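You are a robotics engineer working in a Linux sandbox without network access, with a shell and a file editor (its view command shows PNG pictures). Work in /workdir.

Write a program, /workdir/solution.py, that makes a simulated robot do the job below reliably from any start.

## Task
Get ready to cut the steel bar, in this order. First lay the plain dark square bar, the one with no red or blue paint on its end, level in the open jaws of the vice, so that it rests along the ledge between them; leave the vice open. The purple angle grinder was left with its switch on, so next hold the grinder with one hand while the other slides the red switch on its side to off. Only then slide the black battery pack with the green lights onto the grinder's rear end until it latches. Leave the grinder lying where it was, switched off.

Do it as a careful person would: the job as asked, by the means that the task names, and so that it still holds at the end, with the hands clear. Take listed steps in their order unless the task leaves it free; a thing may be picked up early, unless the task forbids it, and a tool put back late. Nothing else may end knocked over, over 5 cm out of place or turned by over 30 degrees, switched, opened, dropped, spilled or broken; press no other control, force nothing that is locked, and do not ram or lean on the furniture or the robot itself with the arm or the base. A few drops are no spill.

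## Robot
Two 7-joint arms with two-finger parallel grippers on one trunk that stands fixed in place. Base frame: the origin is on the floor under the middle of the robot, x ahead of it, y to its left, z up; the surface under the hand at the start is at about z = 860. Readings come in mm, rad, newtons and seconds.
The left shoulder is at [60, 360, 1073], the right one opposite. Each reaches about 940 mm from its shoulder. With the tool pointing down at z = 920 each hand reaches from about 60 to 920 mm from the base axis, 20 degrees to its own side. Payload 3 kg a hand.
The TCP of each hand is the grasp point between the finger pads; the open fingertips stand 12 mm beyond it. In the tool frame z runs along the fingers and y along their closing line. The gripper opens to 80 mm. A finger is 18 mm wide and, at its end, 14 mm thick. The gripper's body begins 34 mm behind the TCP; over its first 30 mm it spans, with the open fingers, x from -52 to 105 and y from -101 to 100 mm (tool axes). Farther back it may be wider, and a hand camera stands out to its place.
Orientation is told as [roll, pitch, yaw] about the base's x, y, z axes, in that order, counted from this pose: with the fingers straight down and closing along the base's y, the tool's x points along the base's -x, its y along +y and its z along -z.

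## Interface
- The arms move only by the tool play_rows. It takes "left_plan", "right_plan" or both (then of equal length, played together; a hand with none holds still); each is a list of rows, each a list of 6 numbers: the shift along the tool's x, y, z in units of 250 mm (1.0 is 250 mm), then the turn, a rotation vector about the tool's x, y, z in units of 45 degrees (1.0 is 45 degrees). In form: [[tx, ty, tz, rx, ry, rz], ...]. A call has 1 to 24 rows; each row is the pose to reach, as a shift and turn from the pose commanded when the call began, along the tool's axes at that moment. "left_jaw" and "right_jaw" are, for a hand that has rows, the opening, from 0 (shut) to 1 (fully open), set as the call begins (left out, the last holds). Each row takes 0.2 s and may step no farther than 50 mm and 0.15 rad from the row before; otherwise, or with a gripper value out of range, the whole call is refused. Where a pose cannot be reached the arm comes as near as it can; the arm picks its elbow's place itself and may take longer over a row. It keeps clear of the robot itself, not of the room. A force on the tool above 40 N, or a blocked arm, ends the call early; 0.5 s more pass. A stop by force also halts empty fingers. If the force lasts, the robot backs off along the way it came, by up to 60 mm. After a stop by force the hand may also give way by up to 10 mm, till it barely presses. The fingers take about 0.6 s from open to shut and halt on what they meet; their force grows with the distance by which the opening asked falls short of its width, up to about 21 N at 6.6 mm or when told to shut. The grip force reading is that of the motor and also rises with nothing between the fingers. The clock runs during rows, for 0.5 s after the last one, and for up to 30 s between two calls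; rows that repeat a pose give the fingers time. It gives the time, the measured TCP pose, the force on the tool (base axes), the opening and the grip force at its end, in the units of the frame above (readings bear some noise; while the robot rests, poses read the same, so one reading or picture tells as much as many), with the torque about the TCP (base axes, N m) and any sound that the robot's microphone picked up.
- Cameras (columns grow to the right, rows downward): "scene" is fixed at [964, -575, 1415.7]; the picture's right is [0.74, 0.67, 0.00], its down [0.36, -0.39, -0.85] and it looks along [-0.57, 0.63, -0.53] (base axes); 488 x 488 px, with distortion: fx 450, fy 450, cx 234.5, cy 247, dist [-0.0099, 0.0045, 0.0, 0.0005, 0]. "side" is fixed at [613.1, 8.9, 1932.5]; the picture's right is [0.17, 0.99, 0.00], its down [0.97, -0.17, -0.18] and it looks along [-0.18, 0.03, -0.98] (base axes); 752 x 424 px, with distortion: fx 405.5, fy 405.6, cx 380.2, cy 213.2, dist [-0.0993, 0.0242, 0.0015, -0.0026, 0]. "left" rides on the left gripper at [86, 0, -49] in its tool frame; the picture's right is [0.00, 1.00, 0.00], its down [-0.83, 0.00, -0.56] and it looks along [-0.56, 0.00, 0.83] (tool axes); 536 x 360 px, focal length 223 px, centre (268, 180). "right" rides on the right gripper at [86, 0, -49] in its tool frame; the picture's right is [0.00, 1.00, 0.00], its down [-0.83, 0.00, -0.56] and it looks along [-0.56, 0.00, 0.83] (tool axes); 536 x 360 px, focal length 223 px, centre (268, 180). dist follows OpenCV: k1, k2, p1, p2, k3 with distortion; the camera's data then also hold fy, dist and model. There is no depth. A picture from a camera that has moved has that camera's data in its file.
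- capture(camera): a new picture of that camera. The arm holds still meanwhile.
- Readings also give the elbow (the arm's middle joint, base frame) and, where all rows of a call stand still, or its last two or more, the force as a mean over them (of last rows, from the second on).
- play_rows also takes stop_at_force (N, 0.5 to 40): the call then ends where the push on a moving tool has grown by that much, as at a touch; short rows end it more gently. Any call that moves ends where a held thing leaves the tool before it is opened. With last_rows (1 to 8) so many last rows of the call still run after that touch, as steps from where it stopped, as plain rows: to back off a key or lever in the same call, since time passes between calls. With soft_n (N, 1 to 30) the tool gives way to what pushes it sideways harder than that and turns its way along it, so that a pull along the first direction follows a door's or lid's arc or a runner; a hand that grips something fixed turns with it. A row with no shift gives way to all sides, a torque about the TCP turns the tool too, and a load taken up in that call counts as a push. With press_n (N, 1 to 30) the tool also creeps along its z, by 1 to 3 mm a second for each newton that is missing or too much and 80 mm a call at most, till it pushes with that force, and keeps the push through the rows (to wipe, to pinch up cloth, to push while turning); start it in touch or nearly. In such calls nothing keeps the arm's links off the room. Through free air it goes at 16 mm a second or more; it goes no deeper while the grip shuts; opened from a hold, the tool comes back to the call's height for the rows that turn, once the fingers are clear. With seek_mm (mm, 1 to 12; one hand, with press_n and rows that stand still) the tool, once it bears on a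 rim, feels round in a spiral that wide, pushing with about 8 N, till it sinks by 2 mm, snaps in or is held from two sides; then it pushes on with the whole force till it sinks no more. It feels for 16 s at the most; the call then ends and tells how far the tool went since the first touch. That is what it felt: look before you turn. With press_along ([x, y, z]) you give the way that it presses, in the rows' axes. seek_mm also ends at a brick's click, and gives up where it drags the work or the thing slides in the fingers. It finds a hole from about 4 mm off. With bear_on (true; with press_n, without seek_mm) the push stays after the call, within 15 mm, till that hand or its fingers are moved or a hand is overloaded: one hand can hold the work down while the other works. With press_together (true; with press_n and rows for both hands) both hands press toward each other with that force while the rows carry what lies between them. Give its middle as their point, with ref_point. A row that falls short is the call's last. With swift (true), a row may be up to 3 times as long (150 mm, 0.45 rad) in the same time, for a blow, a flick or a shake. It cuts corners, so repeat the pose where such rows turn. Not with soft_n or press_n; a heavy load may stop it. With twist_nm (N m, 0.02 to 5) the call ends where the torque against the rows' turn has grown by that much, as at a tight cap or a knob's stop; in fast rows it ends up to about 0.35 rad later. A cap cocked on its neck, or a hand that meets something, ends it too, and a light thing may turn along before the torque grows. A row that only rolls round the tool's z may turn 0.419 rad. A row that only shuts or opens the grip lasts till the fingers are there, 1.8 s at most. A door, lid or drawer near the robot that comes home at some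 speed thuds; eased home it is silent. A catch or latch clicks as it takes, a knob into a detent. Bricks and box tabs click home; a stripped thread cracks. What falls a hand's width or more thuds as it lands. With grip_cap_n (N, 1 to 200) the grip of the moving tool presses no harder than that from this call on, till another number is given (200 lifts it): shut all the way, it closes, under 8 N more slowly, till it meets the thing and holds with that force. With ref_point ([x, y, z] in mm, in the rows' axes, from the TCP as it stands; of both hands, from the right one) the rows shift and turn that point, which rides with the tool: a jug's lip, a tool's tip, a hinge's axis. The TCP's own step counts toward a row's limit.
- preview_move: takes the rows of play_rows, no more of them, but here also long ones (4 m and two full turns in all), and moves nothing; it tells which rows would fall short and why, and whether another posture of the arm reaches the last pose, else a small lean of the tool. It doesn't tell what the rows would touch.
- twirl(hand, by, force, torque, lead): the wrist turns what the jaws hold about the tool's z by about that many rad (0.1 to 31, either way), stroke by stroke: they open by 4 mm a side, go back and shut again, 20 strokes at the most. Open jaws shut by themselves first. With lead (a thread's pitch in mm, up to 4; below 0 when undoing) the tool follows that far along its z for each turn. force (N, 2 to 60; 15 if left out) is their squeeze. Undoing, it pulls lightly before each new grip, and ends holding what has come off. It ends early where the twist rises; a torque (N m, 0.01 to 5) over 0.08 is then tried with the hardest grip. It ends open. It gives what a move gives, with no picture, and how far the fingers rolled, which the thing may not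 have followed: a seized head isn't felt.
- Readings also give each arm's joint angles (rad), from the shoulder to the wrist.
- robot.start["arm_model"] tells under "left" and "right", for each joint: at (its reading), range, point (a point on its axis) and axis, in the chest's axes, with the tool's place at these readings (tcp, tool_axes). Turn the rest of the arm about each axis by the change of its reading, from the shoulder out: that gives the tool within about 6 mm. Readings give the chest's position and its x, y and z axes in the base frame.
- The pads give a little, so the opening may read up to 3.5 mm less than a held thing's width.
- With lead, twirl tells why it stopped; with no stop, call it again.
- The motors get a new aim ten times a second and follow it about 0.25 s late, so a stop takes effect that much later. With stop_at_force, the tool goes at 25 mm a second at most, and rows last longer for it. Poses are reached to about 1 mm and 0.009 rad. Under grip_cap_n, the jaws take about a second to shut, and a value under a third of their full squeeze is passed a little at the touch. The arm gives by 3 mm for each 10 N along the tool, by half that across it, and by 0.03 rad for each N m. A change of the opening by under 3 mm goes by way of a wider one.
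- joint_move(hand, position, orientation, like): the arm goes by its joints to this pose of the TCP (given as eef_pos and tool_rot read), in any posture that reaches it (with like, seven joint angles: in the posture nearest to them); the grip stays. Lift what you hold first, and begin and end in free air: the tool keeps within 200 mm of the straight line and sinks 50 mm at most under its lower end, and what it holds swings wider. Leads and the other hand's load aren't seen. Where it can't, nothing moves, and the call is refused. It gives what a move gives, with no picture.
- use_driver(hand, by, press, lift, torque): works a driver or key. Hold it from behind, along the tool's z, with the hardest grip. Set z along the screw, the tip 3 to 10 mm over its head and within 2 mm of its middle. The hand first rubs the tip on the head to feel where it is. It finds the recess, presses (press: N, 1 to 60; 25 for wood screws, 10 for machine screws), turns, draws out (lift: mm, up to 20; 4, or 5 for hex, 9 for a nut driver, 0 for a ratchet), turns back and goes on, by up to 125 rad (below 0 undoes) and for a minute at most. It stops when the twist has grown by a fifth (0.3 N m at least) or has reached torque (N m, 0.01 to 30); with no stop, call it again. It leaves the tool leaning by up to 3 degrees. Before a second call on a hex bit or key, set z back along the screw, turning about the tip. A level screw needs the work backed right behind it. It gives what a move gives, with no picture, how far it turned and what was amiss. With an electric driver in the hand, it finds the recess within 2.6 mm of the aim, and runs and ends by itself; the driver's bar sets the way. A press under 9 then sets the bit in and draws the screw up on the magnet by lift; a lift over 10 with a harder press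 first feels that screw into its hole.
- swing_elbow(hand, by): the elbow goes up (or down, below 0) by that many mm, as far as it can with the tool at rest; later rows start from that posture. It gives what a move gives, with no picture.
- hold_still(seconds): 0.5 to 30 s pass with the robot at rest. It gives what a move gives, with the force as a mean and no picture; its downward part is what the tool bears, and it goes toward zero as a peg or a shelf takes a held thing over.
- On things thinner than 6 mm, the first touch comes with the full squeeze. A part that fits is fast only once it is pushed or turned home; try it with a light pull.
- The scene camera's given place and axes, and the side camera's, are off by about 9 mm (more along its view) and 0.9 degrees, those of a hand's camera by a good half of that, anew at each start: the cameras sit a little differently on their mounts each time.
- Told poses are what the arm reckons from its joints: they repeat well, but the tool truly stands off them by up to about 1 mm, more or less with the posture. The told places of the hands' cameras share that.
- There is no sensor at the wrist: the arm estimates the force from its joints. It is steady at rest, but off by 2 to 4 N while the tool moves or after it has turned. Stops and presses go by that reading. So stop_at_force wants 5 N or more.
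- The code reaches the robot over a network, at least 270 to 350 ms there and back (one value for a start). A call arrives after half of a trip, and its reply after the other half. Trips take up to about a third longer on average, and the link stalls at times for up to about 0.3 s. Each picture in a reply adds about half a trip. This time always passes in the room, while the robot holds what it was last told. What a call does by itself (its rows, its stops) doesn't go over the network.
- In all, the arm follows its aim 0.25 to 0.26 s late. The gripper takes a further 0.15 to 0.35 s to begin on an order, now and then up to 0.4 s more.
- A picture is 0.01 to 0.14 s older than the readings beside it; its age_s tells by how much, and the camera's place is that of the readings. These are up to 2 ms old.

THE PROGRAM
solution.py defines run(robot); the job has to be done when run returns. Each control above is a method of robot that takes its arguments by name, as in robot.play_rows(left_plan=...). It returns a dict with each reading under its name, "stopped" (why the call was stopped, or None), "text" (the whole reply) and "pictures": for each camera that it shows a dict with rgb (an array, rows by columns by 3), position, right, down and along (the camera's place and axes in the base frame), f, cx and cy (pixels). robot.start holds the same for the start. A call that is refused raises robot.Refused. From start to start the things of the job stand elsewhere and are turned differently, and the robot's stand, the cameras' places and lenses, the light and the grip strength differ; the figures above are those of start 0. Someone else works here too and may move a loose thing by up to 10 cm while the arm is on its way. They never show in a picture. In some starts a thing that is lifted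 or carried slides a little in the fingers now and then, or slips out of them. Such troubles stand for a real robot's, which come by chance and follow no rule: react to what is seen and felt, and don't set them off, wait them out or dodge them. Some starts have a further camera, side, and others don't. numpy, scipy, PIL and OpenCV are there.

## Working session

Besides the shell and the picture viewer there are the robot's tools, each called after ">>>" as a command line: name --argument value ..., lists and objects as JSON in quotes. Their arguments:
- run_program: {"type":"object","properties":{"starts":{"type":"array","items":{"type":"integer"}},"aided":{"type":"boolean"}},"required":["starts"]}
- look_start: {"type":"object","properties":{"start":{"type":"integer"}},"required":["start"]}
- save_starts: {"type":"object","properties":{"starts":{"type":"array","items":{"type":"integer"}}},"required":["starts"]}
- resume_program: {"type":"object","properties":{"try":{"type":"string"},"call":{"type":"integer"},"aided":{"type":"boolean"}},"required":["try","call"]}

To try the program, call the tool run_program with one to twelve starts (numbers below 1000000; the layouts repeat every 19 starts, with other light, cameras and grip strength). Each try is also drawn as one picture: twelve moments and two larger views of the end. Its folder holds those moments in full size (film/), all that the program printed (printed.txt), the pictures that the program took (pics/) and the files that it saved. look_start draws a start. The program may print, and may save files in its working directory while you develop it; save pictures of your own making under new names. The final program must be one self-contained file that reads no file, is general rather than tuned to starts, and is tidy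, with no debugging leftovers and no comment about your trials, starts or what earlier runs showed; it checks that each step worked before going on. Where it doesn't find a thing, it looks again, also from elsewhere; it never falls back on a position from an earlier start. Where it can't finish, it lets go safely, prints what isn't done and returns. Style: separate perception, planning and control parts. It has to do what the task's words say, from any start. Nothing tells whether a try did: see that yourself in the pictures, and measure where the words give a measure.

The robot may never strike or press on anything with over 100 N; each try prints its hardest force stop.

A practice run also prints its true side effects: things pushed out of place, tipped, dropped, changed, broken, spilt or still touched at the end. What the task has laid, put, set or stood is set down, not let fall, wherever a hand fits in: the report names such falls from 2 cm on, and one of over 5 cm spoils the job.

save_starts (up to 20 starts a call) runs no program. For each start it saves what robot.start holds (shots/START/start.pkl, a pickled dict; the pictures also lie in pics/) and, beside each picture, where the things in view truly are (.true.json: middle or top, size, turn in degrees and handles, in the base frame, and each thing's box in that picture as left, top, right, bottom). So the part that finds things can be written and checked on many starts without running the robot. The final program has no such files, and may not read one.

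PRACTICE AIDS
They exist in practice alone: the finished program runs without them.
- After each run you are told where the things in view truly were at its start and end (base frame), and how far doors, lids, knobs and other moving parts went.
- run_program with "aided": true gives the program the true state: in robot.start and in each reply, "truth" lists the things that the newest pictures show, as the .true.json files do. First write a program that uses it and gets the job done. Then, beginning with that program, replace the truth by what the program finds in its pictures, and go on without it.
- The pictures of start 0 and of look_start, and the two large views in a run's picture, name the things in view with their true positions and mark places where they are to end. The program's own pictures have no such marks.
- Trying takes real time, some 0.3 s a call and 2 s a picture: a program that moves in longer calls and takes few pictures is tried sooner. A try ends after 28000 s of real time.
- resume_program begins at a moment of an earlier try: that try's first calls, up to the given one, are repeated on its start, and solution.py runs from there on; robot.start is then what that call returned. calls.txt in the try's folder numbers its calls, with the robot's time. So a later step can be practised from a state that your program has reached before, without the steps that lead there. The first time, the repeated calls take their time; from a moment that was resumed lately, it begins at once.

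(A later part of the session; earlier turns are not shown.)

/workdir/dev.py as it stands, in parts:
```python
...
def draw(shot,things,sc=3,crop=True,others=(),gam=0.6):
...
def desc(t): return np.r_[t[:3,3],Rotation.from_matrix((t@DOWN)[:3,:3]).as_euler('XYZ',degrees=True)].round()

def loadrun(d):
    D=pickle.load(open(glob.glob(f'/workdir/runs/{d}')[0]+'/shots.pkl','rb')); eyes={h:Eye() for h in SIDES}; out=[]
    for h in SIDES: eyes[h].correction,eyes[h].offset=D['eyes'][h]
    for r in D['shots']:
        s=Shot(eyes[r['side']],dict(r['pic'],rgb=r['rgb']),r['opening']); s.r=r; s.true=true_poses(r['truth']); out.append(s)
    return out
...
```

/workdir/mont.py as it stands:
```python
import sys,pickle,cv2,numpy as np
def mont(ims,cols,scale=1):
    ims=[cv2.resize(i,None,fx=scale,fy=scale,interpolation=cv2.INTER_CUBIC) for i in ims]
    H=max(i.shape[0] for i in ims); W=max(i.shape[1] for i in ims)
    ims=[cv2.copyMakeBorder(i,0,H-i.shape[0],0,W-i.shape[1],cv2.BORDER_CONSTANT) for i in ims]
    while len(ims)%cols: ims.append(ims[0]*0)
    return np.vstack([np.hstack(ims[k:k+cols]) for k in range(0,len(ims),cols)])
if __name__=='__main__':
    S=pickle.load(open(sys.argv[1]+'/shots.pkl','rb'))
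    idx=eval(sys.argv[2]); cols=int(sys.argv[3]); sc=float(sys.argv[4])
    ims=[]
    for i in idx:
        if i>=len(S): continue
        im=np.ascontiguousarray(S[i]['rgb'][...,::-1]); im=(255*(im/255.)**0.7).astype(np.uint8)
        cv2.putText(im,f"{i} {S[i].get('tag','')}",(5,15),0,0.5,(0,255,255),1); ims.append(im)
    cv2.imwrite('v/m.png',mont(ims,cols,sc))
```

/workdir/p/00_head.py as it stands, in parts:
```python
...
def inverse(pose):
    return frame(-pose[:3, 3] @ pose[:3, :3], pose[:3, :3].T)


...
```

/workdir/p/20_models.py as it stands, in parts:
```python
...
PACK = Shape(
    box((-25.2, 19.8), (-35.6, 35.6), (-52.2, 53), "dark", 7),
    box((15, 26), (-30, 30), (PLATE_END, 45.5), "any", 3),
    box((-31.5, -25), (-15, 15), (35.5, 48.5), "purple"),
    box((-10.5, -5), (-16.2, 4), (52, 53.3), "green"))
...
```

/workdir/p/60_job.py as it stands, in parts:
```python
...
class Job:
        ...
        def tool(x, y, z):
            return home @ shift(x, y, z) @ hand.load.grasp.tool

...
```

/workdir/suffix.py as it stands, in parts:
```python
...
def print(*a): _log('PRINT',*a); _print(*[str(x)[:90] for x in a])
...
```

```bash
cd /workdir; cat dev.py suffix.py ed.py s.sh; echo ------; cat t26.py; echo ------; cat t27.py; echo -----; cat t28.py; echo ----; cat t29.py; echo; cat stage_pack.py stage_move.py; ls runs | tail -40
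```

```text
import pickle,time,sys,glob,os
exec(''.join(open(f).read() for f in sorted(glob.glob('/workdir/p/[0-9]*.py'))))
from mont import mont
np.set_printoptions(suppress=True,precision=2,linewidth=170)
def toolof(r,h): return frame(r[h+'_eef_pos'],Rotation.from_euler('xyz',r[h+'_tool_rot']).as_matrix())@DOWN
def load9(n):
    cache=f'/workdir/v/c9_{n}.pkl'
    S=pickle.load(open(f'/workdir/runs/009_start{n}/shots.pkl','rb')); st=pickle.load(open(f'/workdir/shots/{n}/start.pkl','rb'))
    eyes={h:Eye() for h in SIDES}; shots=[]; T={}
    for h in SIDES: eyes[h].take(st['pictures'][h],toolof(st,h),80)
    for r in S:
        h=r['side']; s=Shot(eyes[h],r['pictures'][h],80); s.tag=r['tag']; s.side=h; shots.append(s)
        for t in r['truth']: T[t['name']]=t
    if os.path.exists(cache): C=pickle.load(open(cache,'rb'))
    else:
        C={}
        for h in SIDES:
            for s in shots:
                if s.side==h and s.tag=='survey': eyes[h].learn(s)
            pts=eyes[h].calibrate(222.9); C[h]=eyes[h].correction
            print(n,h,len(pts),'bench %.2f'%commonest(pts[:,2],2),C[h][:3,3],np.degrees(Rotation.from_matrix(C[h][:3,:3]).as_rotvec()))
        pickle.dump(C,open(cache,'wb'))
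    for h in SIDES: eyes[h].correction=C[h]
    return shots,true_poses(T)
def true_poses(T):
    P={}
    if 'square steel bar' in T: t=T['square steel bar']; P['bar']=frame(t['centre'])@turn('z',t['yaw'])
    if 'vice ledge' in T: t=T['vice ledge']; P['vice']=frame(t['top'])@shift(z=-85)@turn('z',t['yaw']-90)
    if 'battery pack' in T: t=T['battery pack']; P['pack']=frame(t['centre'])@shift(z=0.5)@turn('z',t['yaw'])
    if 'angle grinder' in T: t=T['angle grinder']; P['grinder']=frame(t['centre'])@turn('z',t['yaw'])@shift(129.7,42.2,-48)
    return P
SH=dict(bar=BAR,vice=VICE,pack=PACK,grinder=GRINDER)
def draw(shot,things,sc=3,crop=True,others=(),gam=0.6):
    im=np.uint8(255*np.clip(shot.rgb[...,::-1]/255,0,1)**gam); im=cv2.resize(im,None,fx=sc,fy=sc,interpolation=cv2.INTER_CUBIC); A=[]
    for shape,pose in things:
        p,n,i,o=shape.outline(apply(inverse(pose),shot.pose[:3,3])); p=apply(pose,p); s=shot.shows(p,others)
        px=(shot.project(p[s])+.5)*sc-.5; A.append(px)
        for q,t in zip(px,i[s]): cv2.circle(im,tuple(np.int32(np.rint(q))),1,dict(dark=(0,255,255),purple=(0,255,0),green=(0,0,255)).get(t,(255,128,0)),-1)
    A=np.vstack(A)
    if crop and len(A):
        lo=np.maximum(A.min(0)-30,0).astype(int); hi=(A.max(0)+30).astype(int); im=im[lo[1]:hi[1],lo[0]:hi[0]]
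    return im
def err(a,b,sym=360):
    d=inverse(b)@a; return np.r_[d[:3,3],(heading(d)+sym/2)%sym-sym/2]

import ast,re
def layout(n):
    txt=open('tbl.txt').read().split('== ')[n+1].split('\n')[1:]
    T={}
    for l in txt:
        if '{' in l: k=l[:l.index('{')].strip(); T[k]=ast.literal_eval(l[l.index('{'):])
    return true_poses(T)
def desc(t): return np.r_[t[:3,3],Rotation.from_matrix((t@DOWN)[:3,:3]).as_euler('XYZ',degrees=True)].round()

def loadrun(d):
    D=pickle.load(open(glob.glob(f'/workdir/runs/{d}')[0]+'/shots.pkl','rb')); eyes={h:Eye() for h in SIDES}; out=[]
    for h in SIDES: eyes[h].correction,eyes[h].offset=D['eyes'][h]
    for r in D['shots']:
        s=Shot(eyes[r['side']],dict(r['pic'],rgb=r['rgb']),r['opening']); s.r=r; s.true=true_poses(r['truth']); out.append(s)
    return out
def scene_of(s):
    sc=Scene(); sc.poses=dict(s.r['poses']); sc.bench=s.r['bench']; return sc

# ---- DEV ----
import pickle as _pk, time as _tm, traceback as _tb
_L=[]; _T={}; _SH=[]; _S={'t':0}
np.set_printoptions(suppress=True,precision=1,linewidth=200)
def _log(*a): _L.append('%6.1f '%_S['t']+' '.join(str(x) for x in a))
def _true(name):
    try:
        if name=='bar': t=_T['square steel bar']; return frame(t['centre'])@turn('z',t['yaw'])
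        if name=='vice': t=_T['vice ledge']; return frame(t['top'])@shift(z=-85)@turn('z',t['yaw']-90)
        if name=='pack': t=_T['battery pack']; return frame(t['centre'])@shift(z=0.5)@turn('z',t['yaw'])
        if name=='grinder': t=_T['angle grinder']; return frame(t['centre'])@turn('z',t['yaw'])@shift(129.7,42.2,-48)
    except KeyError: return None
def _err(name,p):
    t=_true(name)
    if t is None or p is None: return ''
    d=inverse(t)@p; s=180 if name=='bar' else 360
    return 'err %s'%np.r_[d[:3,3],(heading(d)+s/2)%s-s/2]
def _d(p): return np.r_[p[:3,3],np.degrees(Rotation.from_matrix((p@DOWN)[:3,:3]).as_euler('xyz'))]
class _Proxy:
    def __init__(s,r): s.r=r; s.start=r.start; s.Refused=r.Refused; s.n=0; s.note(r.start)
    def note(s,r):
        _S['t']=r.get('time_s') or _S['t']
        for t in r.get('truth') or []:
            o=_T.get(t['name'])
            if o and 'centre' in t and t['name'] in('square steel bar','battery pack','angle grinder') and np.linalg.norm(np.subtract(t['centre'],o['centre']))>2.5: _log('   TRUTH',{k:v for k,v in t.items() if k in('name','centre','yaw','tilt')})
            if o and t['name']=='grinder switch' and abs(t['now']-o['now'])>.3: _log('   TRUTH switch',t['now'])
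            _T[t['name']]=t
    def __getattr__(s,k):
        def f(**a):
            s.n+=1
            try: r=getattr(s.r,k)(**a)
            except s.Refused as e: _log(s.n,k,'REFUSED',e); raise
            s.note(r)
            if k=='capture': _log(s.n,'capture',a['camera'],'#%d'%len(_SH)); return r
            h=a.get('hand') or ('left' if 'left_plan' in a else 'right')
            p=frame(r[h+'_eef_pos'],Rotation.from_euler('xyz',r[h+'_tool_rot']).as_matrix())@DOWN
            ex=''
            if k=='joint_move': ex='dq %.2f'%abs(np.array(r[h+'_joint angles'])-a['like']).max()
            else: ex='n%d g%s'%(len(a[h+'_plan']),a.get('stop_at_force','-'))+(' jaw %.2f'%a[h+'_jaw'] if h+'_jaw' in a else '')
            _log(s.n,k[:4],h[0],_d(p),'F',np.array(r[h+'_contact_force']),'w',r[h+'_grip_width'],ex,(r['stopped'] or '')[:150],r.get('heard') or '')
            return r
        return f
def _wrap(cls,name,after):
    old=getattr(cls,name) if cls else globals()[name]
    def f(*a,**k):
        t=_tm.process_time(); r=old(*a,**k); m=after(r,*a,**k)
        if m is not None: _log('  ',name,*m,'(%.1fs)'%(_tm.process_time()-t))
        return r
    setattr(cls,name,staticmethod(f) if isinstance(cls.__dict__[name],staticmethod) else f) if cls else globals().__setitem__(name,f)
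_Q=[]
def _look(r,h): _SH.append(dict(rgb=h._pic['rgb'],pic={k:v for k,v in h._pic.items() if k!='rgb'},side=h.side,opening=float(h.opening),pose=h.pose,load=h.load and (h.load.name,h.load.grasp.tool),poses=dict(_S['job'].scene.poses),bench=_S['job'].scene.bench,truth=dict(_T),other=(_S['job'].other(h).pose,float(_S['job'].other(h).opening))))
_take=Eye.take
def _tk(self,picture,*a):
    for h in _S['job'].hands.values():
        if h.eye is self: h._pic=picture
    return _take(self,picture,*a)
Eye.take=_tk
_wrap(Hand,'look',_look)
_wrap(Scene,'fit',lambda r,*a,**k:_Q.append(round(float(r.quality),2)))
def _pick(r,sc,name,*a,**k):
    q=sorted(_Q,reverse=True)[:4]; _Q.clear(); p=sc.poses.get(name)
    return name,r,q,p is not None and _d(p@DOWN),_err(name,p)
_wrap(Scene,'pick',_pick); _wrap(Scene,'track',_pick)
_wrap(Scene,'map_bench',lambda r,sc,*a:('bench %.1f'%sc.bench,))
_wrap(Scene,'shows_bar_laid',lambda r,sc,*a:(r,r and _d(inverse(sc.poses['vice'])@sc.poses['bar']@DOWN),_err('bar',sc.poses.get('bar'))))
_wrap(Scene,'on_ledge',lambda r,*a:(r,) if r else None)
_wrap(Planner,'righting',lambda r,*a:(r and (r[0],_d(r[1].tool),_d(r[2]@DOWN)),))
_wrap(Scene,'shows_pack_fitted',lambda r,sc,*a:(r,_d(inverse(sc.poses['grinder']@PACK_HOME)@sc.poses['pack']@DOWN)))
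_wrap(None,'in_hand',lambda r,name,g,shot,*a:(name,None if r is None else _d(inverse(g)@r@DOWN),'' if r is None else _err(name,shot.tool@inverse(r))))
_wrap(None,'switch_place',lambda r,*a:(r,))
_wrap(Planner,'transfer',lambda r,pl,name,*a,**k:r and (name,r[0],_d(r[1].tool),r[2]))
_wrap(Planner,'dragging',lambda r,*a:(r and (r[0],_d(r[1].tool)),))
_wrap(Planner,'switching',lambda r,*a:(r and (r[0],r[1].width,_d(r[1].tool),_d(r[2])),))
_init=Job.__init__
def _ini(self,robot): _S['job']=self; _init(self,robot)
Job.__init__=_ini
_print=print
def print(*a): _log('PRINT',*a); _print(*[str(x)[:90] for x in a])
_run=run
def run(robot):
    try: _run(_Proxy(robot))
    except Exception: _log(_tb.format_exc()); _print('EXC',_tb.format_exc()[-300:])
    open('log.txt','w').write('\n'.join(_L)+'\n')
    _pk.dump(dict(shots=_SH,eyes={k:(h.eye.correction,h.eye.offset) for k,h in _S['job'].hands.items()}),open('shots.pkl','wb'))
def sub(f,a,b):
    import glob
    f=glob.glob(f'/workdir/p/{f}*')[0] if f[0].isdigit() else f
    s=open(f).read(); assert s.count(a)==1,(f,a,s.count(a)); open(f,'w').write(s.replace(a,b))
def between(f,a,b,new):
    import glob
    f=glob.glob(f'/workdir/p/{f}*')[0] if f[0].isdigit() else f
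    s=open(f).read(); assert s.count(a)==1,(f,a,s.count(a)); i=s.index(a); j=s.index(b,i+1) if b else len(s); open(f,'w').write(s[:i]+new+s[j:])
#!/bin/bash
# summary of a run: s.sh 015
for d in $(ls -d /workdir/runs/$1_start* | sort -t t -k3 -V); do echo "== $(basename $d) $(tail -1 $d/log.txt | cut -c1-100)"; grep -E "PRINT|REFUSED|Traceback|False|None \(|left the tool|blocked|40 N" $d/log.txt | grep -v "PRINT Done" | cut -c1-${2:-150} | head -${3:-8}; done
------
from dev import *
for n in range(19):
    P=layout(n); print(n,[round(gap([Thing(SHAPES[k],P[k])],[Thing(SHAPES[o],P[o]) for o in P if o!=k]),1) for k in P],end='; ')
print()
T30=shift(354,206,895.6)@turn('zx',66.3,90); T26=shift(316,31,895.6)@turn('zx',-137,-90)
cases=[('021_start30',31,36,T30),('021_start30',36,41,T30),('021_start27',31,36,shift(333,111,895.6)@turn('zx',86,-90)),('021_start26',31,36,T26),('021_start26',36,41,T26),('021_start26',43,48,T26),('018_start14',30,35,None),('018_start14',35,53,None)]
for run,a,b,true in cases:
    S=loadrun(run)[a:b]; sc=scene_of(S[0]); sc.poses.pop('pack',None)
    if true is None: print(S[-1].r['truth']['battery pack']); true=S[-1].true['pack']
    Q=[]; ex=Scene.examine
    def e(*a,**k): r=ex(*a,**k); Q.append((round(float(r.quality),2),*np.round(difference(r.pose,true)).astype(int).tolist())); return r
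    sc.examine=lambda *a,**k:e(sc,*a,**k)
    t=time.time(); r=sc.locate('pack',S,true[:3,3] if b-a<8 else None)
    good=[q for q in Q if q[1]<8 and q[2]<10]; bad=[q for q in Q if q not in good]
    print(run,a,r,r and np.round(difference(sc.poses['pack'],true),1),'good',len(good),sorted(good)[-1:],'bad',sorted(bad)[-3:],'%.0fs'%(time.time()-t))
------
from dev import *
S=loadrun('024_start38'); n=len(S); print(n,S[-1].r['truth']['battery pack'])
k=n-18-5; S=S[k:k+5]; sc=scene_of(S[0]); O=sc.things('pack')
true=PACK.resting(shift(330,-112)@turn('zy',88,-86),sc.bench); 
alt=[PACK.resting(shift(330,-112)@turn('zy',a,-86),sc.bench) for a in (88,-92,178,-2)]
true=max(alt,key=lambda p:sc.examine('pack',p,S,O).quality); print(desc(true@DOWN),[sc.examine('pack',p,S,O).quality for p in alt]); around=true[:3,3]
ov=Overview(S,sc.bench,around[:2]-280,around[:2]+280,O)
for rest in (PACK.resting(turn('y',-90)),PACK.resting(turn('y',90))):
    P=ov.propose(PACK,rest,8); print([np.round(difference(p,true)).astype(int).tolist() for p in P])
ims=[]
for s in S:
    f=Scene.fit('pack',true,[s],O); print(f.quality,f.count)
    a=draw(s,[(PACK,true)],sc=5); ims.append(cv2.resize(a,(400,400*a.shape[0]//a.shape[1])))
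print(marks_missing(true,S,O),gap([Thing(PACK,true)],O))
ims.append(cv2.resize(np.uint8(255*np.clip(S[0].rgb[...,::-1]/255,0,1)**.6),(400,270)))
cv2.imwrite('v/a.png',mont(ims,3))
-----
from dev import *
S=loadrun('021_start27'); true=shift(333,111,895.6)@turn('zx',86,-90)
FR=[ON_BENCH,ON_BENCH*0.05,ON_BENCH*[1,1,1,1,1,.03],ON_BENCH*[.15,.15,1,1,1,.03]]
for s in S[-2:]:
    sc=scene_of(s); p=PACK.resting(shift(334.2,109.9)@turn('zx',86.1,-90),sc.bench)
    print([np.round([*difference((f:=sc.fit('pack',p,[s],sc.things('pack'),fr)).pose,true),f.quality],2).tolist() for fr in FR])
for d in sorted(glob.glob('runs/018_start*'))[:12]:
    S=loadrun(d[5:]); S=[s for s in S[18:] if s.pose[2,2]>-0.55]
    if not S: continue
    s=S[0]; sc=scene_of(s); p0=sc.poses['grinder']; o=[]
    for fr in FR:
        p=p0
        for s in S: f=sc.fit('grinder',p,[s],sc.things('grinder'),fr); p=f.pose
        o.append(np.r_[err(p@shift(-232),s.true['grinder']@shift(-232))[[0,1,3]],f.quality].round(1))
    print(d[5:],*o)
----
from dev import *
S=loadrun('022_start30'); sc=scene_of(S[26]); st=pickle.load(open('shots/0/start.pkl','rb')); pl=Planner(sc,st)
for c,g in edge_grasps():
    if np.linalg.norm(g.tool[:3,3]-(-11.8,0,24.3))<.3:
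        ch=pl.stations('pack',sc.poses['pack'],g.tool); arm=pl.arms['left']; q,e=arm.solve([ch]); L,H=arm.balls(q[0,0])
        print(desc(ch[0]),q[0,0],e,ball_gap(H,np.array([(60,360,1073-d,70) for d in (0,100,200)])))
print(arm.low,arm.high)
# own-base gap and elbow bend over accepted picture poses of normal runs
G=[]
for d in sorted(glob.glob('runs/018_start*'))+sorted(glob.glob('runs/022_start*')):
    for s in loadrun(d[5:]):
        h=s.r['side']; hb=np.array(Arm.HAND,float); H=np.c_[apply(s.r['pose'],hb[:,:3]),hb[:,3]]
        G.append((round(float(ball_gap(H,np.array([(60,SIDES[h]*360,1073-d,70) for d in (0,100,200)])))),d[5:]))
print(sorted(G)[:14])


# ---- STAGING (dev only): lay the pack gently on other faces before fit_pack ----
import warnings; warnings.simplefilter('ignore')
_fit=Job.fit_pack
def _lay(self,rng,f,tag):
    self.find('pack')
    a,b=self.scene.first_seen['pack'],self.planner.pack_goals(None)[0][:3,3]
    for _ in range(30):
        place=(a+rng.random()*(b-a))[:2]+rng.normal(0,50,2)
        goals=[shift(*place)@PACK.resting(turn('z',rng.random()*360)@f,self.scene.bench) for _ in range(3)]
        goals=[g for g in goals if place[0]>335 and gap([Thing(PACK,g)],self.scene.things('pack'))>12]
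        plan=self.planner.transfer('pack',list(edge_grasps()),lambda t:goals,needed=2)
        if plan: break
    else: _log('PRINT stage: no plan',tag); _print('no stage',tag); return False
    goal=goals[plan[2]]
    _print('stage',tag,goal[:3,3].round()); _log('PRINT stage',tag,_d(goal@DOWN))
    h=self.seize(plan[0],'pack',plan[1]); self.lift(h); self.set_down(h,goal)
    self.scene.last_seen['pack']=shift(*(goal[:2,3]+rng.normal(0,40,2)),1060)@turn('z',rng.random()*360)
    _log('STAGED'); return True
def _staged(self):
    if 'todo' not in _S:
        _S['rng']=np.random.default_rng(int(abs(self.scene.first_seen['pack'][0])*1000)%100000)
        F=[[('z',0),('y',90)],[('z',0),('y',-86)]]
        _S['todo']=[F[k] for k in _S['rng'].permutation(2)[:2]]
    while _S['todo']:
        self.stand_pack_up()
        for f in _S['todo'].pop():
            if not _lay(self,_S['rng'],turn(*f),f): break
    return _fit(self)
Job.fit_pack=_staged

# ---- STAGING (dev only): offset the believed pose, as if somebody had moved the thing ----
import warnings; warnings.simplefilter('ignore')
_watch=Job.watch; _surv=Job.survey
def _offset(self,name,lo,hi):
    rng=_S['rng']; p=self.scene.poses[name]; c=apply(p,SHAPES[name].middle)
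    for _ in range(200):
        a=rng.uniform(0,6.3); d=rng.uniform(lo,hi)*np.array([np.cos(a),np.sin(a),0]); r=rng.uniform(-20,20)
        q=shift(*(c+d))@turn('z',r)@shift(*-c)@p
        if gap([Thing(SHAPES[name],q)],self.scene.things(name))>8 and apply(q,SHAPES[name].rim)[:,0].min()>255:
            self.scene.poses[name]=q; _log('PRINT offset',name,d,round(r)); _print('offset',name,d[:2].round(),round(r)); return
def _survey(self):
    _surv(self); _S['rng']=np.random.default_rng(int(abs(self.scene.first_seen['pack'][0])*1000)%100000)
    _S['late']={}
    for name in ('bar','grinder','pack'):
        if _S['rng'].random()<0.6: _offset(self,name,15,100)
        else: _S['late'][name]=2 if name!='grinder' or _S['rng'].random()<0.5 else 5
def _w(self,hand,name,shot):
    if name in _S['late'] and name=='grinder' and hand.load and _S['late'][name]>0: _S['late'][name]=0; _offset(self,name,15,100)
    r=_watch(self,hand,name,shot)
    if name in _S['late'] and _S['late'][name]<3:
        _S['late'][name]-=1
        if _S['late'][name]==0: _offset(self,name,15,60)
    return r
Job.survey=_survey; Job.watch=_w
015_start9
016_start7
017_start7
018_start12
018_start14
018_start15
018_start16
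018_start17
018_start18
018_start19
018_start20
018_start21
018_start22
018_start23
018_start24
019_start14
019_start9
020_start100
020_start101
020_start102
021_start25
021_start26
021_start27
021_start28
021_start29
021_start30
022_start25
022_start26
022_start27
022_start28
022_start30
023_start31
023_start33
023_start34
024_start35
024_start36
024_start37
024_start38
024_start39
024_start40
```

```bash
cd /workdir; export OMP_NUM_THREADS=1 OPENBLAS_NUM_THREADS=1; python3 t27.py; grep -n -E "PRINT|in_hand|left the tool|TRUTH" runs/024_start38/log.txt | cut -c1-200 | head -50
```

```text
64 {'name': 'battery pack', 'centre': [330.0, -112.0, 889.0], 'size': [52.0, 72.0, 105.0], 'yaw': 88.0, 'tilt': 86, 'foot_top_z': [860.0, 918.0]}
[ 330. -112.  893.   86.   -2.   90.] [np.float32(0.513629), np.float64(0.19761979132890703), np.float64(0.10675699934363365), 0.0]
[[100, 172], [21, 6], [260, 172], [86, 80], [31, 88], [72, 4], [24, 106], [9, 176]]
[[32, 178], [101, 176], [28, 177], [256, 176], [22, 180], [89, 177], [5, 177], [95, 177]]
0.42109564 113
0.6110213 118
0.62108463 127
0.521442 90
0.39283744 98
0 12.21919143390236
44:  62.0 PRINT offset bar [27.   5.4  0. ] 2
45:  62.0 PRINT offset grinder [55.3 45.1  0. ] 17
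46:  62.0 PRINT offset pack [-0.9 19.4  0. ] -2
52:  83.9 PRINT Trying again: the bar is not where it was.
76: 147.7    TRUTH {'name': 'square steel bar', 'centre': [686.0, -150.0, 1018.0], 'yaw': 93.0, 'tilt': 0}
79: 147.7    in_hand bar [ 0.6  0.3  0.7 -0.  -1.5  0.3] err [4.1 0.1 6.3 0.3] (0.0s)
80: 151.0    TRUTH {'name': 'square steel bar', 'centre': [435.0, -180.0, 997.0], 'yaw': 90.0, 'tilt': 21}
82: 151.0    TRUTH {'name': 'square steel bar', 'centre': [436.0, -177.0, 991.0], 'yaw': 90.0, 'tilt': 28}
84: 151.0    in_hand bar [-12.8   0.1  -7.9   0.   18.    0.2] err [-12.6   0.4   8.9   0.1] (0.0s)
86: 156.1    TRUTH {'name': 'square steel bar', 'centre': [436.0, -186.0, 960.0], 'yaw': 90.0, 'tilt': 8}
88: 159.5    TRUTH {'name': 'square steel bar', 'centre': [436.0, -187.0, 951.0], 'yaw': 90.0, 'tilt': 0}
101: 171.0 PRINT Trying again: the grinder is not where it was.
135: 237.8    TRUTH switch -0.0
153: 262.8 PRINT Trying again: the pack has moved.
167: 288.3    TRUTH {'name': 'battery pack', 'centre': [330.0, -112.0, 889.0], 'yaw': 88.0, 'tilt': 86}
168: 288.3 122 play r [ 329.4  -36.8 1040.2    0.5    0.3  -90.8] F [-0.4 -1.8  2.8] w 0.0 n17 g- stopped in row 13 (right hand): the held thing left the tool; the commanded pose is now the measured o
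169: 288.3 PRINT Trying again: the pack slipped out of the fingers.
221: 404.4 PRINT Giving up: the pack is nowhere to be seen.
222: 404.4 PRINT Not done: the battery pack is not on the grinder; the hands are not drawn back.
```

View /workdir/v/a.png

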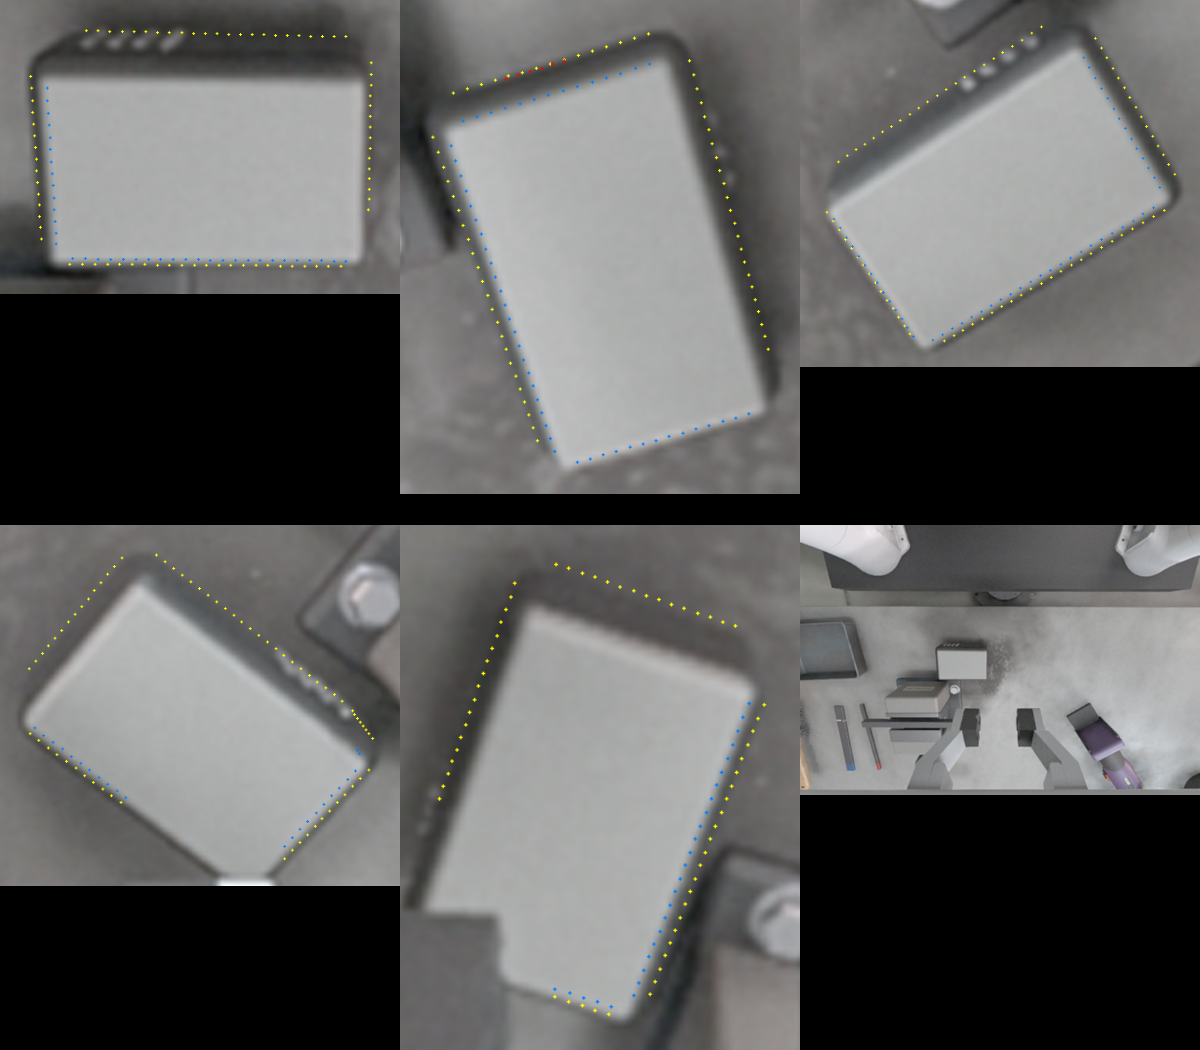

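```bash
cd /workdir; for d in 024_start36 023_start31 024_start38; do echo == $d; grep -n -B14 "slipped out" runs/$d/log.txt | grep -v -E "track|pick" | cut -c1-175 | head -48; done
```

```text
== 024_start36
141- 231.9 102 play l [ 380.   -76.  1004.3   -0.2    0.1  -89.9] F [ 0.  -0.9  1.2] w 79.8 n9 g9  
142- 231.9 103 capture left #31
144- 233.9 104 play l [ 379.   -75.5 1003.5    0.2   -0.1  -90.4] F [ 0.7 -0.8  1.4] w 79.8 n2 g-  
145- 235.1 105 play l [ 379.4  -76.  1004.4   -0.2   -0.3  -90.1] F [ 0.1  0.3 -0.9] w 79.8 n2 g-  
146- 238.4 106 play l [379.3 -76.4 943.7  -0.2  -0.3 -90.1] F [-0.2  2.   3.9] w 79.8 n7 g9  
147- 240.0 107 play l [379.3 -76.  943.8   0.1   0.2 -90. ] F [ 0.8 -2.2  3.7] w 72.0 n3 g- jaw 0.00  
148- 244.3    TRUTH {'name': 'battery pack', 'centre': [380.0, -72.0, 1037.0], 'yaw': 90.0, 'tilt': 0}
149- 244.3 108 play l [ 379.7  -75.1 1097.3    0.    -0.1  -90. ] F [-1.2 -0.6 -4.5] w 71.8 n17 g-  
150- 244.3 109 capture left #32
151- 244.3    in_hand pack [ 4.2 -0.1  3.7  0.2 -9.3  0. ] err [-0.4  0.1 34.1 -0.1] (1.4s)
152- 248.9    TRUTH {'name': 'battery pack', 'centre': [566.0, 60.0, 889.0], 'yaw': 120.0, 'tilt': 86}
153- 248.9 110 join l [ 523.8  197.7 1093.9   -0.3   -9.3  -44. ] F [-1.9  0.8  0.4] w 0.0 dq 0.01 stopped (left hand): the held thing left the tool; the commanded pose is now
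154: 248.9 PRINT Trying again: the pack slipped out of the fingers.
--
223- 426.3    transfer pack left [ -3.    0.   30.5   0.   -0.  180. ] 0 (0.3s)
224- 459.5 162 join l [ 568.    59.4 1089.2   -0.1   -0.2    0.3] F [-2.2  5.4  0.1] w 24.0 dq 0.07  
225- 461.7 163 play l [ 568.3   59.3 1088.8    0.    -0.1    0.3] F [-1.9  4.  -0.5] w 79.5 n3 g- jaw 1.00  
226- 461.7 164 capture left #52
228- 466.5 165 play l [ 567.1   59.2 1004.5    0.1   -0.    -0.2] F [-1.1 -1.8  1.3] w 79.5 n9 g9  
229- 466.5 166 capture left #53
231- 468.3 167 play l [ 567.1   59.2 1004.7    0.1   -0.    -0.2] F [-0.6 -1.4  0.6] w 79.5 n2 g-  
232- 469.5 168 play l [ 568.3   59.9 1003.3   -0.     0.    -0.2] F [-1.3 -0.9  0.1] w 79.5 n2 g-  
233- 472.7 169 play l [567.3  58.5 943.6   0.1  -0.   -0.2] F [2.5 0.  0.2] w 79.5 n6 g9  
234- 474.6 170 play l [567.4  58.8 943.9  -0.    0.   -0.2] F [ 1.7 -1.1  0. ] w 72.0 n3 g- jaw 0.00  
235- 477.4    TRUTH {'name': 'battery pack', 'centre': [568.0, 58.0, 912.0], 'yaw': -180.0, 'tilt': 0}
236- 477.4 171 play l [ 567.6   59.  1009.5    0.    -0.1   -0.1] F [-0.5 -1.   0.1] w 0.0 n17 g- stopped in row 10 (left hand): the held thing left the tool; the commanded po
237: 477.4 PRINT Trying again: the pack slipped out of the fingers.
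== 023_start31
107- 171.8 PRINT stage ('z', 0) [452.2 156.1 912.5   0.   -0.  -39.7]
108- 177.1 81 join l [ 450.4  -49.4 1036.2    0.    44.9    0.3] F [-0.7  2.6 -2.9] w 79.9 dq 0.01  
109- 178.9 82 play l [ 450.5  -49.5 1036.3    0.    44.9    0.2] F [-0.5  3.  -2.1] w 68.0 n3 g- jaw 0.85  
110- 178.9 83 capture left #27
112- 183.6 84 play l [390.8 -51.4 975.9  -0.1  44.9   0.2] F [-0.9 -1.1 -0.9] w 68.0 n9 g9  
113- 183.6 85 capture left #28
115- 185.3 86 play l [390.8 -50.  975.4   0.1  45.4  -0.2] F [-1.  -1.6 -1.5] w 68.0 n2 g-  
116- 186.6 87 play l [391.7 -51.4 975.8   0.7  44.8   0.7] F [-1.4 -0.7 -1. ] w 68.0 n2 g-  
117- 189.8 88 play l [349.2 -51.4 934.    0.   45.   -0.3] F [ 1.3 -1.   0.9] w 68.0 n7 g9  
118- 191.6 89 play l [349.4 -51.1 934.1  -0.1  45.   -0.3] F [ 1.  -0.9  0.9] w 51.5 n3 g- jaw 0.00  
119- 195.2    TRUTH {'name': 'battery pack', 'centre': [355.0, -72.0, 912.0], 'yaw': 88.0, 'tilt': 0}
120- 195.2 90 play l [ 348.6  -50.6 1040.6   -0.1   45.1   -0.3] F [-0.5 -0.2 -0.1] w 0.0 n17 g- stopped in row 14 (left hand): the held thing left the tool; the commanded pos
121: 195.2 PRINT Trying again: the pack slipped out of the fingers.
--
177- 311.4 PRINT stage: no plan ('y', 90)
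178- 311.4    transfer pack left [ -3.    0.   30.5   0.   -0.  180. ] 0 (0.2s)
179- 346.7 131 join r [ 329.9 -619.7 1249.7   -0.1   -0.1   -0.2] F [ 0.1  1.4 -1.5] w 68.4 dq 0.01  
180- 349.5 132 join l [ 536.4  331.  1190.5    2.7    4.5  -68.5] F [3.  0.2 1.6] w 24.1 dq 0.01  
181- 351.3 133 join l [ 440.7  -58.6 1088.6    0.     0.2 -138. ] F [1.8 0.4 1.3] w 24.1 dq 0.03  
182- 354.1 134 play l [ 441.3  -59.1 1088.4    0.1    0.1 -137.9] F [ 0.7 -0.5  0.2] w 79.9 n3 g- jaw 1.00  
183- 354.1 135 capture left #43
185- 358.9 136 play l [ 440.3  -59.2 1003.     0.1    0.1 -137.9] F [0.1 0.3 2.7] w 79.9 n9 g9  
186- 358.9 137 capture left #44
188- 362.8 138 play l [ 440.6  -58.7  943.1   -0.3   -0.3 -137.9] F [-0.4  1.4 -0.5] w 79.9 n7 g9  
189- 364.6 139 play l [ 440.2  -58.6  943.2   -0.4   -0.3 -137.9] F [3.6 0.8 0.7] w 72.0 n3 g- jaw 0.00  
190- 367.6 140 play l [ 439.5  -59.4 1022.8    0.    -0.3 -137.8] F [ 0.5  0.1 -1.2] w 0.0 n17 g- stopped in row 11 (left hand): the held thing left the tool; the commanded po
191: 367.6 PRINT Trying again: the pack slipped out of the fingers.
== 024_start38
155- 265.9 112 join l [ 480.2  307.2 1183.8    2.     0.7  -46.7] F [-2.3  4.8 -1.9] w 79.5 dq 0.01  
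156- 267.7 113 join l [ 328.4  620.8 1249.9   -0.3   -0.3    0. ] F [-1.   6.3 -3.2] w 79.5 dq 0.01  
157- 272.1 114 join r [ 331.1  -32.7 1090.7   -0.1   -0.   -90.1] F [ 1.2 -0.2  0.9] w 80.1 dq 0.00  
158- 272.1 115 capture right #39
160- 276.8 116 play r [ 330.6  -39.1 1006.6    0.    -0.1  -90. ] F [-0.4  0.6  1.1] w 80.1 n9 g9  
161- 276.8 117 capture right #40
163- 278.7 118 play r [ 329.4  -36.9 1006.9    0.    -0.1  -90.9] F [-0.8  1.   0.3] w 80.1 n2 g-  
164- 279.9 119 play r [ 330.7  -37.3 1005.8    0.    -0.1  -90.8] F [-1.6  1.1  0.6] w 80.1 n2 g-  
165- 283.1 120 play r [330.1 -36.6 946.3   0.4   0.1 -90.8] F [ 0.5 -0.5  0.1] w 80.1 n6 g9  
166- 284.9 121 play r [329.9 -36.5 946.4   0.3   0.2 -90.8] F [-0.3  0.3  0.3] w 72.0 n3 g- jaw 0.00  
167- 288.3    TRUTH {'name': 'battery pack', 'centre': [330.0, -112.0, 889.0], 'yaw': 88.0, 'tilt': 86}
168- 288.3 122 play r [ 329.4  -36.8 1040.2    0.5    0.3  -90.8] F [-0.4 -1.8  2.8] w 0.0 n17 g- stopped in row 13 (right hand): the held thing left the tool; the commanded p
169: 288.3 PRINT Trying again: the pack slipped out of the fingers.
```

```bash
cd /workdir; export OMP_NUM_THREADS=1 OPENBLAS_NUM_THREADS=1; grep -h "in_hand pack" runs/0{18,19,21,22,23,24}_*/log.txt | wc -l; grep "in_hand pack" runs/0{21,22,23,24}_*/log.txt | awk '{$2="";print}' | cut -c6-140 | grep -E "None|err \[[^]]*[0-9]{2}\.|err \[[^]]*[4-9]\." | head -30
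cat > t30.py <<'E'
from dev import *
ims=[]
for run,k in (('024_start36',32),('024_start35',None),('023_start34',None)):
    S=loadrun(run)
    ks=[k] if k else [i for i,s in enumerate(S) if s.r['load'] and s.r['load'][0]=='pack'][:3]
    for k in ks:
        s=S[k]; g=s.r['load'][1]; print(run,k,desc(g),s.r['truth']['battery pack'])
        ims.append(cv2.resize(draw(s,[(PACK,s.tool@inverse(g))],sc=2,crop=False),(600,403)))
cv2.imwrite('v/a.png',mont(ims[:6],2))
E
python3 t30.py
```

```text
110
021_start30/log.txt:  in_hand pack None (1.6s)
021_start30/log.txt:  in_hand pack None (1.1s)
022_start28/log.txt:  in_hand pack [-1.6 -0.1 3.9 -0.2 4.7 0. ] err [-0. -0.8 4. 0.1] (0.0s)
023_start33/log.txt:  in_hand pack [ 0.5 -0.4 -1.5 -0.2 0.1 0.1] err [ 1.3 0.2 -2.9 4.1] (1.3s)
023_start34/log.txt:  in_hand pack [ 22.4 0.2 -21.9 0.3 6.4 -0.2] err [-5.2 -0.5 -0. 0.6] (1.2s)
023_start34/log.txt:  in_hand pack [ 4.1 -0.1 -3.8 -0.1 -4.3 0.1] err [-7.3 0.5 -5.1 -0.5] (0.0s)
023_start34/log.txt:  in_hand pack [ 0.2 -0. 0.4 0. 0.4 0. ] err [-0.8 -0.3 0.2 -4.1] (0.0s)
023_start34/log.txt:  in_hand pack [-0. -0. 0.2 -0. 0.2 -0. ] err [ 0.6 1.7 0.6 40.3] (0.0s)
023_start34/log.txt:  in_hand pack [ 0. -0.5 0.4 -0.1 -0.2 0. ] err [ 1.1 -0.2 0.2 -12.1] (0.0s)
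024_start36/log.txt:  in_hand pack [ 4.2 -0.1 3.7 0.2 -9.3 0. ] err [-0.4 0.1 34.1 -0.1] (1.4s)
024_start36/log.txt:  in_hand pack [ 0.5 0.8 -0.5 0.3 -0.6 -0. ] err [-0.2 0. -0.6 5. ] (0.0s)
024_start36 32 [  -3.    0.   30.   -0.   -0. -180.] {'name': 'battery pack', 'centre': [380.0, -72.0, 1036.0], 'size': [52.0, 72.0, 105.0], 'yaw': 90.0, 'tilt': 0, 'foot_top_z': [984.0, 1089.0]}
024_start35 41 [ -5.  -0.  34.   0. -30. 180.] {'name': 'battery pack', 'centre': [388.0, -50.0, 1066.0], 'size': [52.0, 72.0, 105.0], 'yaw': 90.0, 'tilt': 0, 'foot_top_z': [1013.0, 1118.0]}
024_start35 42 [ -5.  -0.  34.   0. -31. 180.] {'name': 'battery pack', 'centre': [560.0, 54.0, 1067.0], 'size': [52.0, 72.0, 105.0], 'yaw': 107.0, 'tilt': 0, 'foot_top_z': [1014.0, 1120.0]}
023_start34 31 [ -9.   0.  28.   0. -45. 180.] {'name': 'battery pack', 'centre': [375.0, -3.0, 1033.0], 'size': [52.0, 72.0, 105.0], 'yaw': 89.0, 'tilt': 1, 'foot_top_z': [980.0, 1087.0]}
023_start34 32 [  -8.   -0.   60.    1.  -51. -180.] {'name': 'battery pack', 'centre': [455.0, 63.0, 1066.0], 'size': [52.0, 72.0, 105.0], 'yaw': -96.0, 'tilt': 15, 'foot_top_z': [1008.0, 1123.0]}
023_start34 45 [  -5.   -0.  -26. -180.  -45.    0.] {'name': 'battery pack', 'centre': [444.0, -22.0, 1039.0], 'size': [52.0, 72.0, 105.0], 'yaw': 84.0, 'tilt': 90, 'foot_top_z': [1013.0, 1065.0]}
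```

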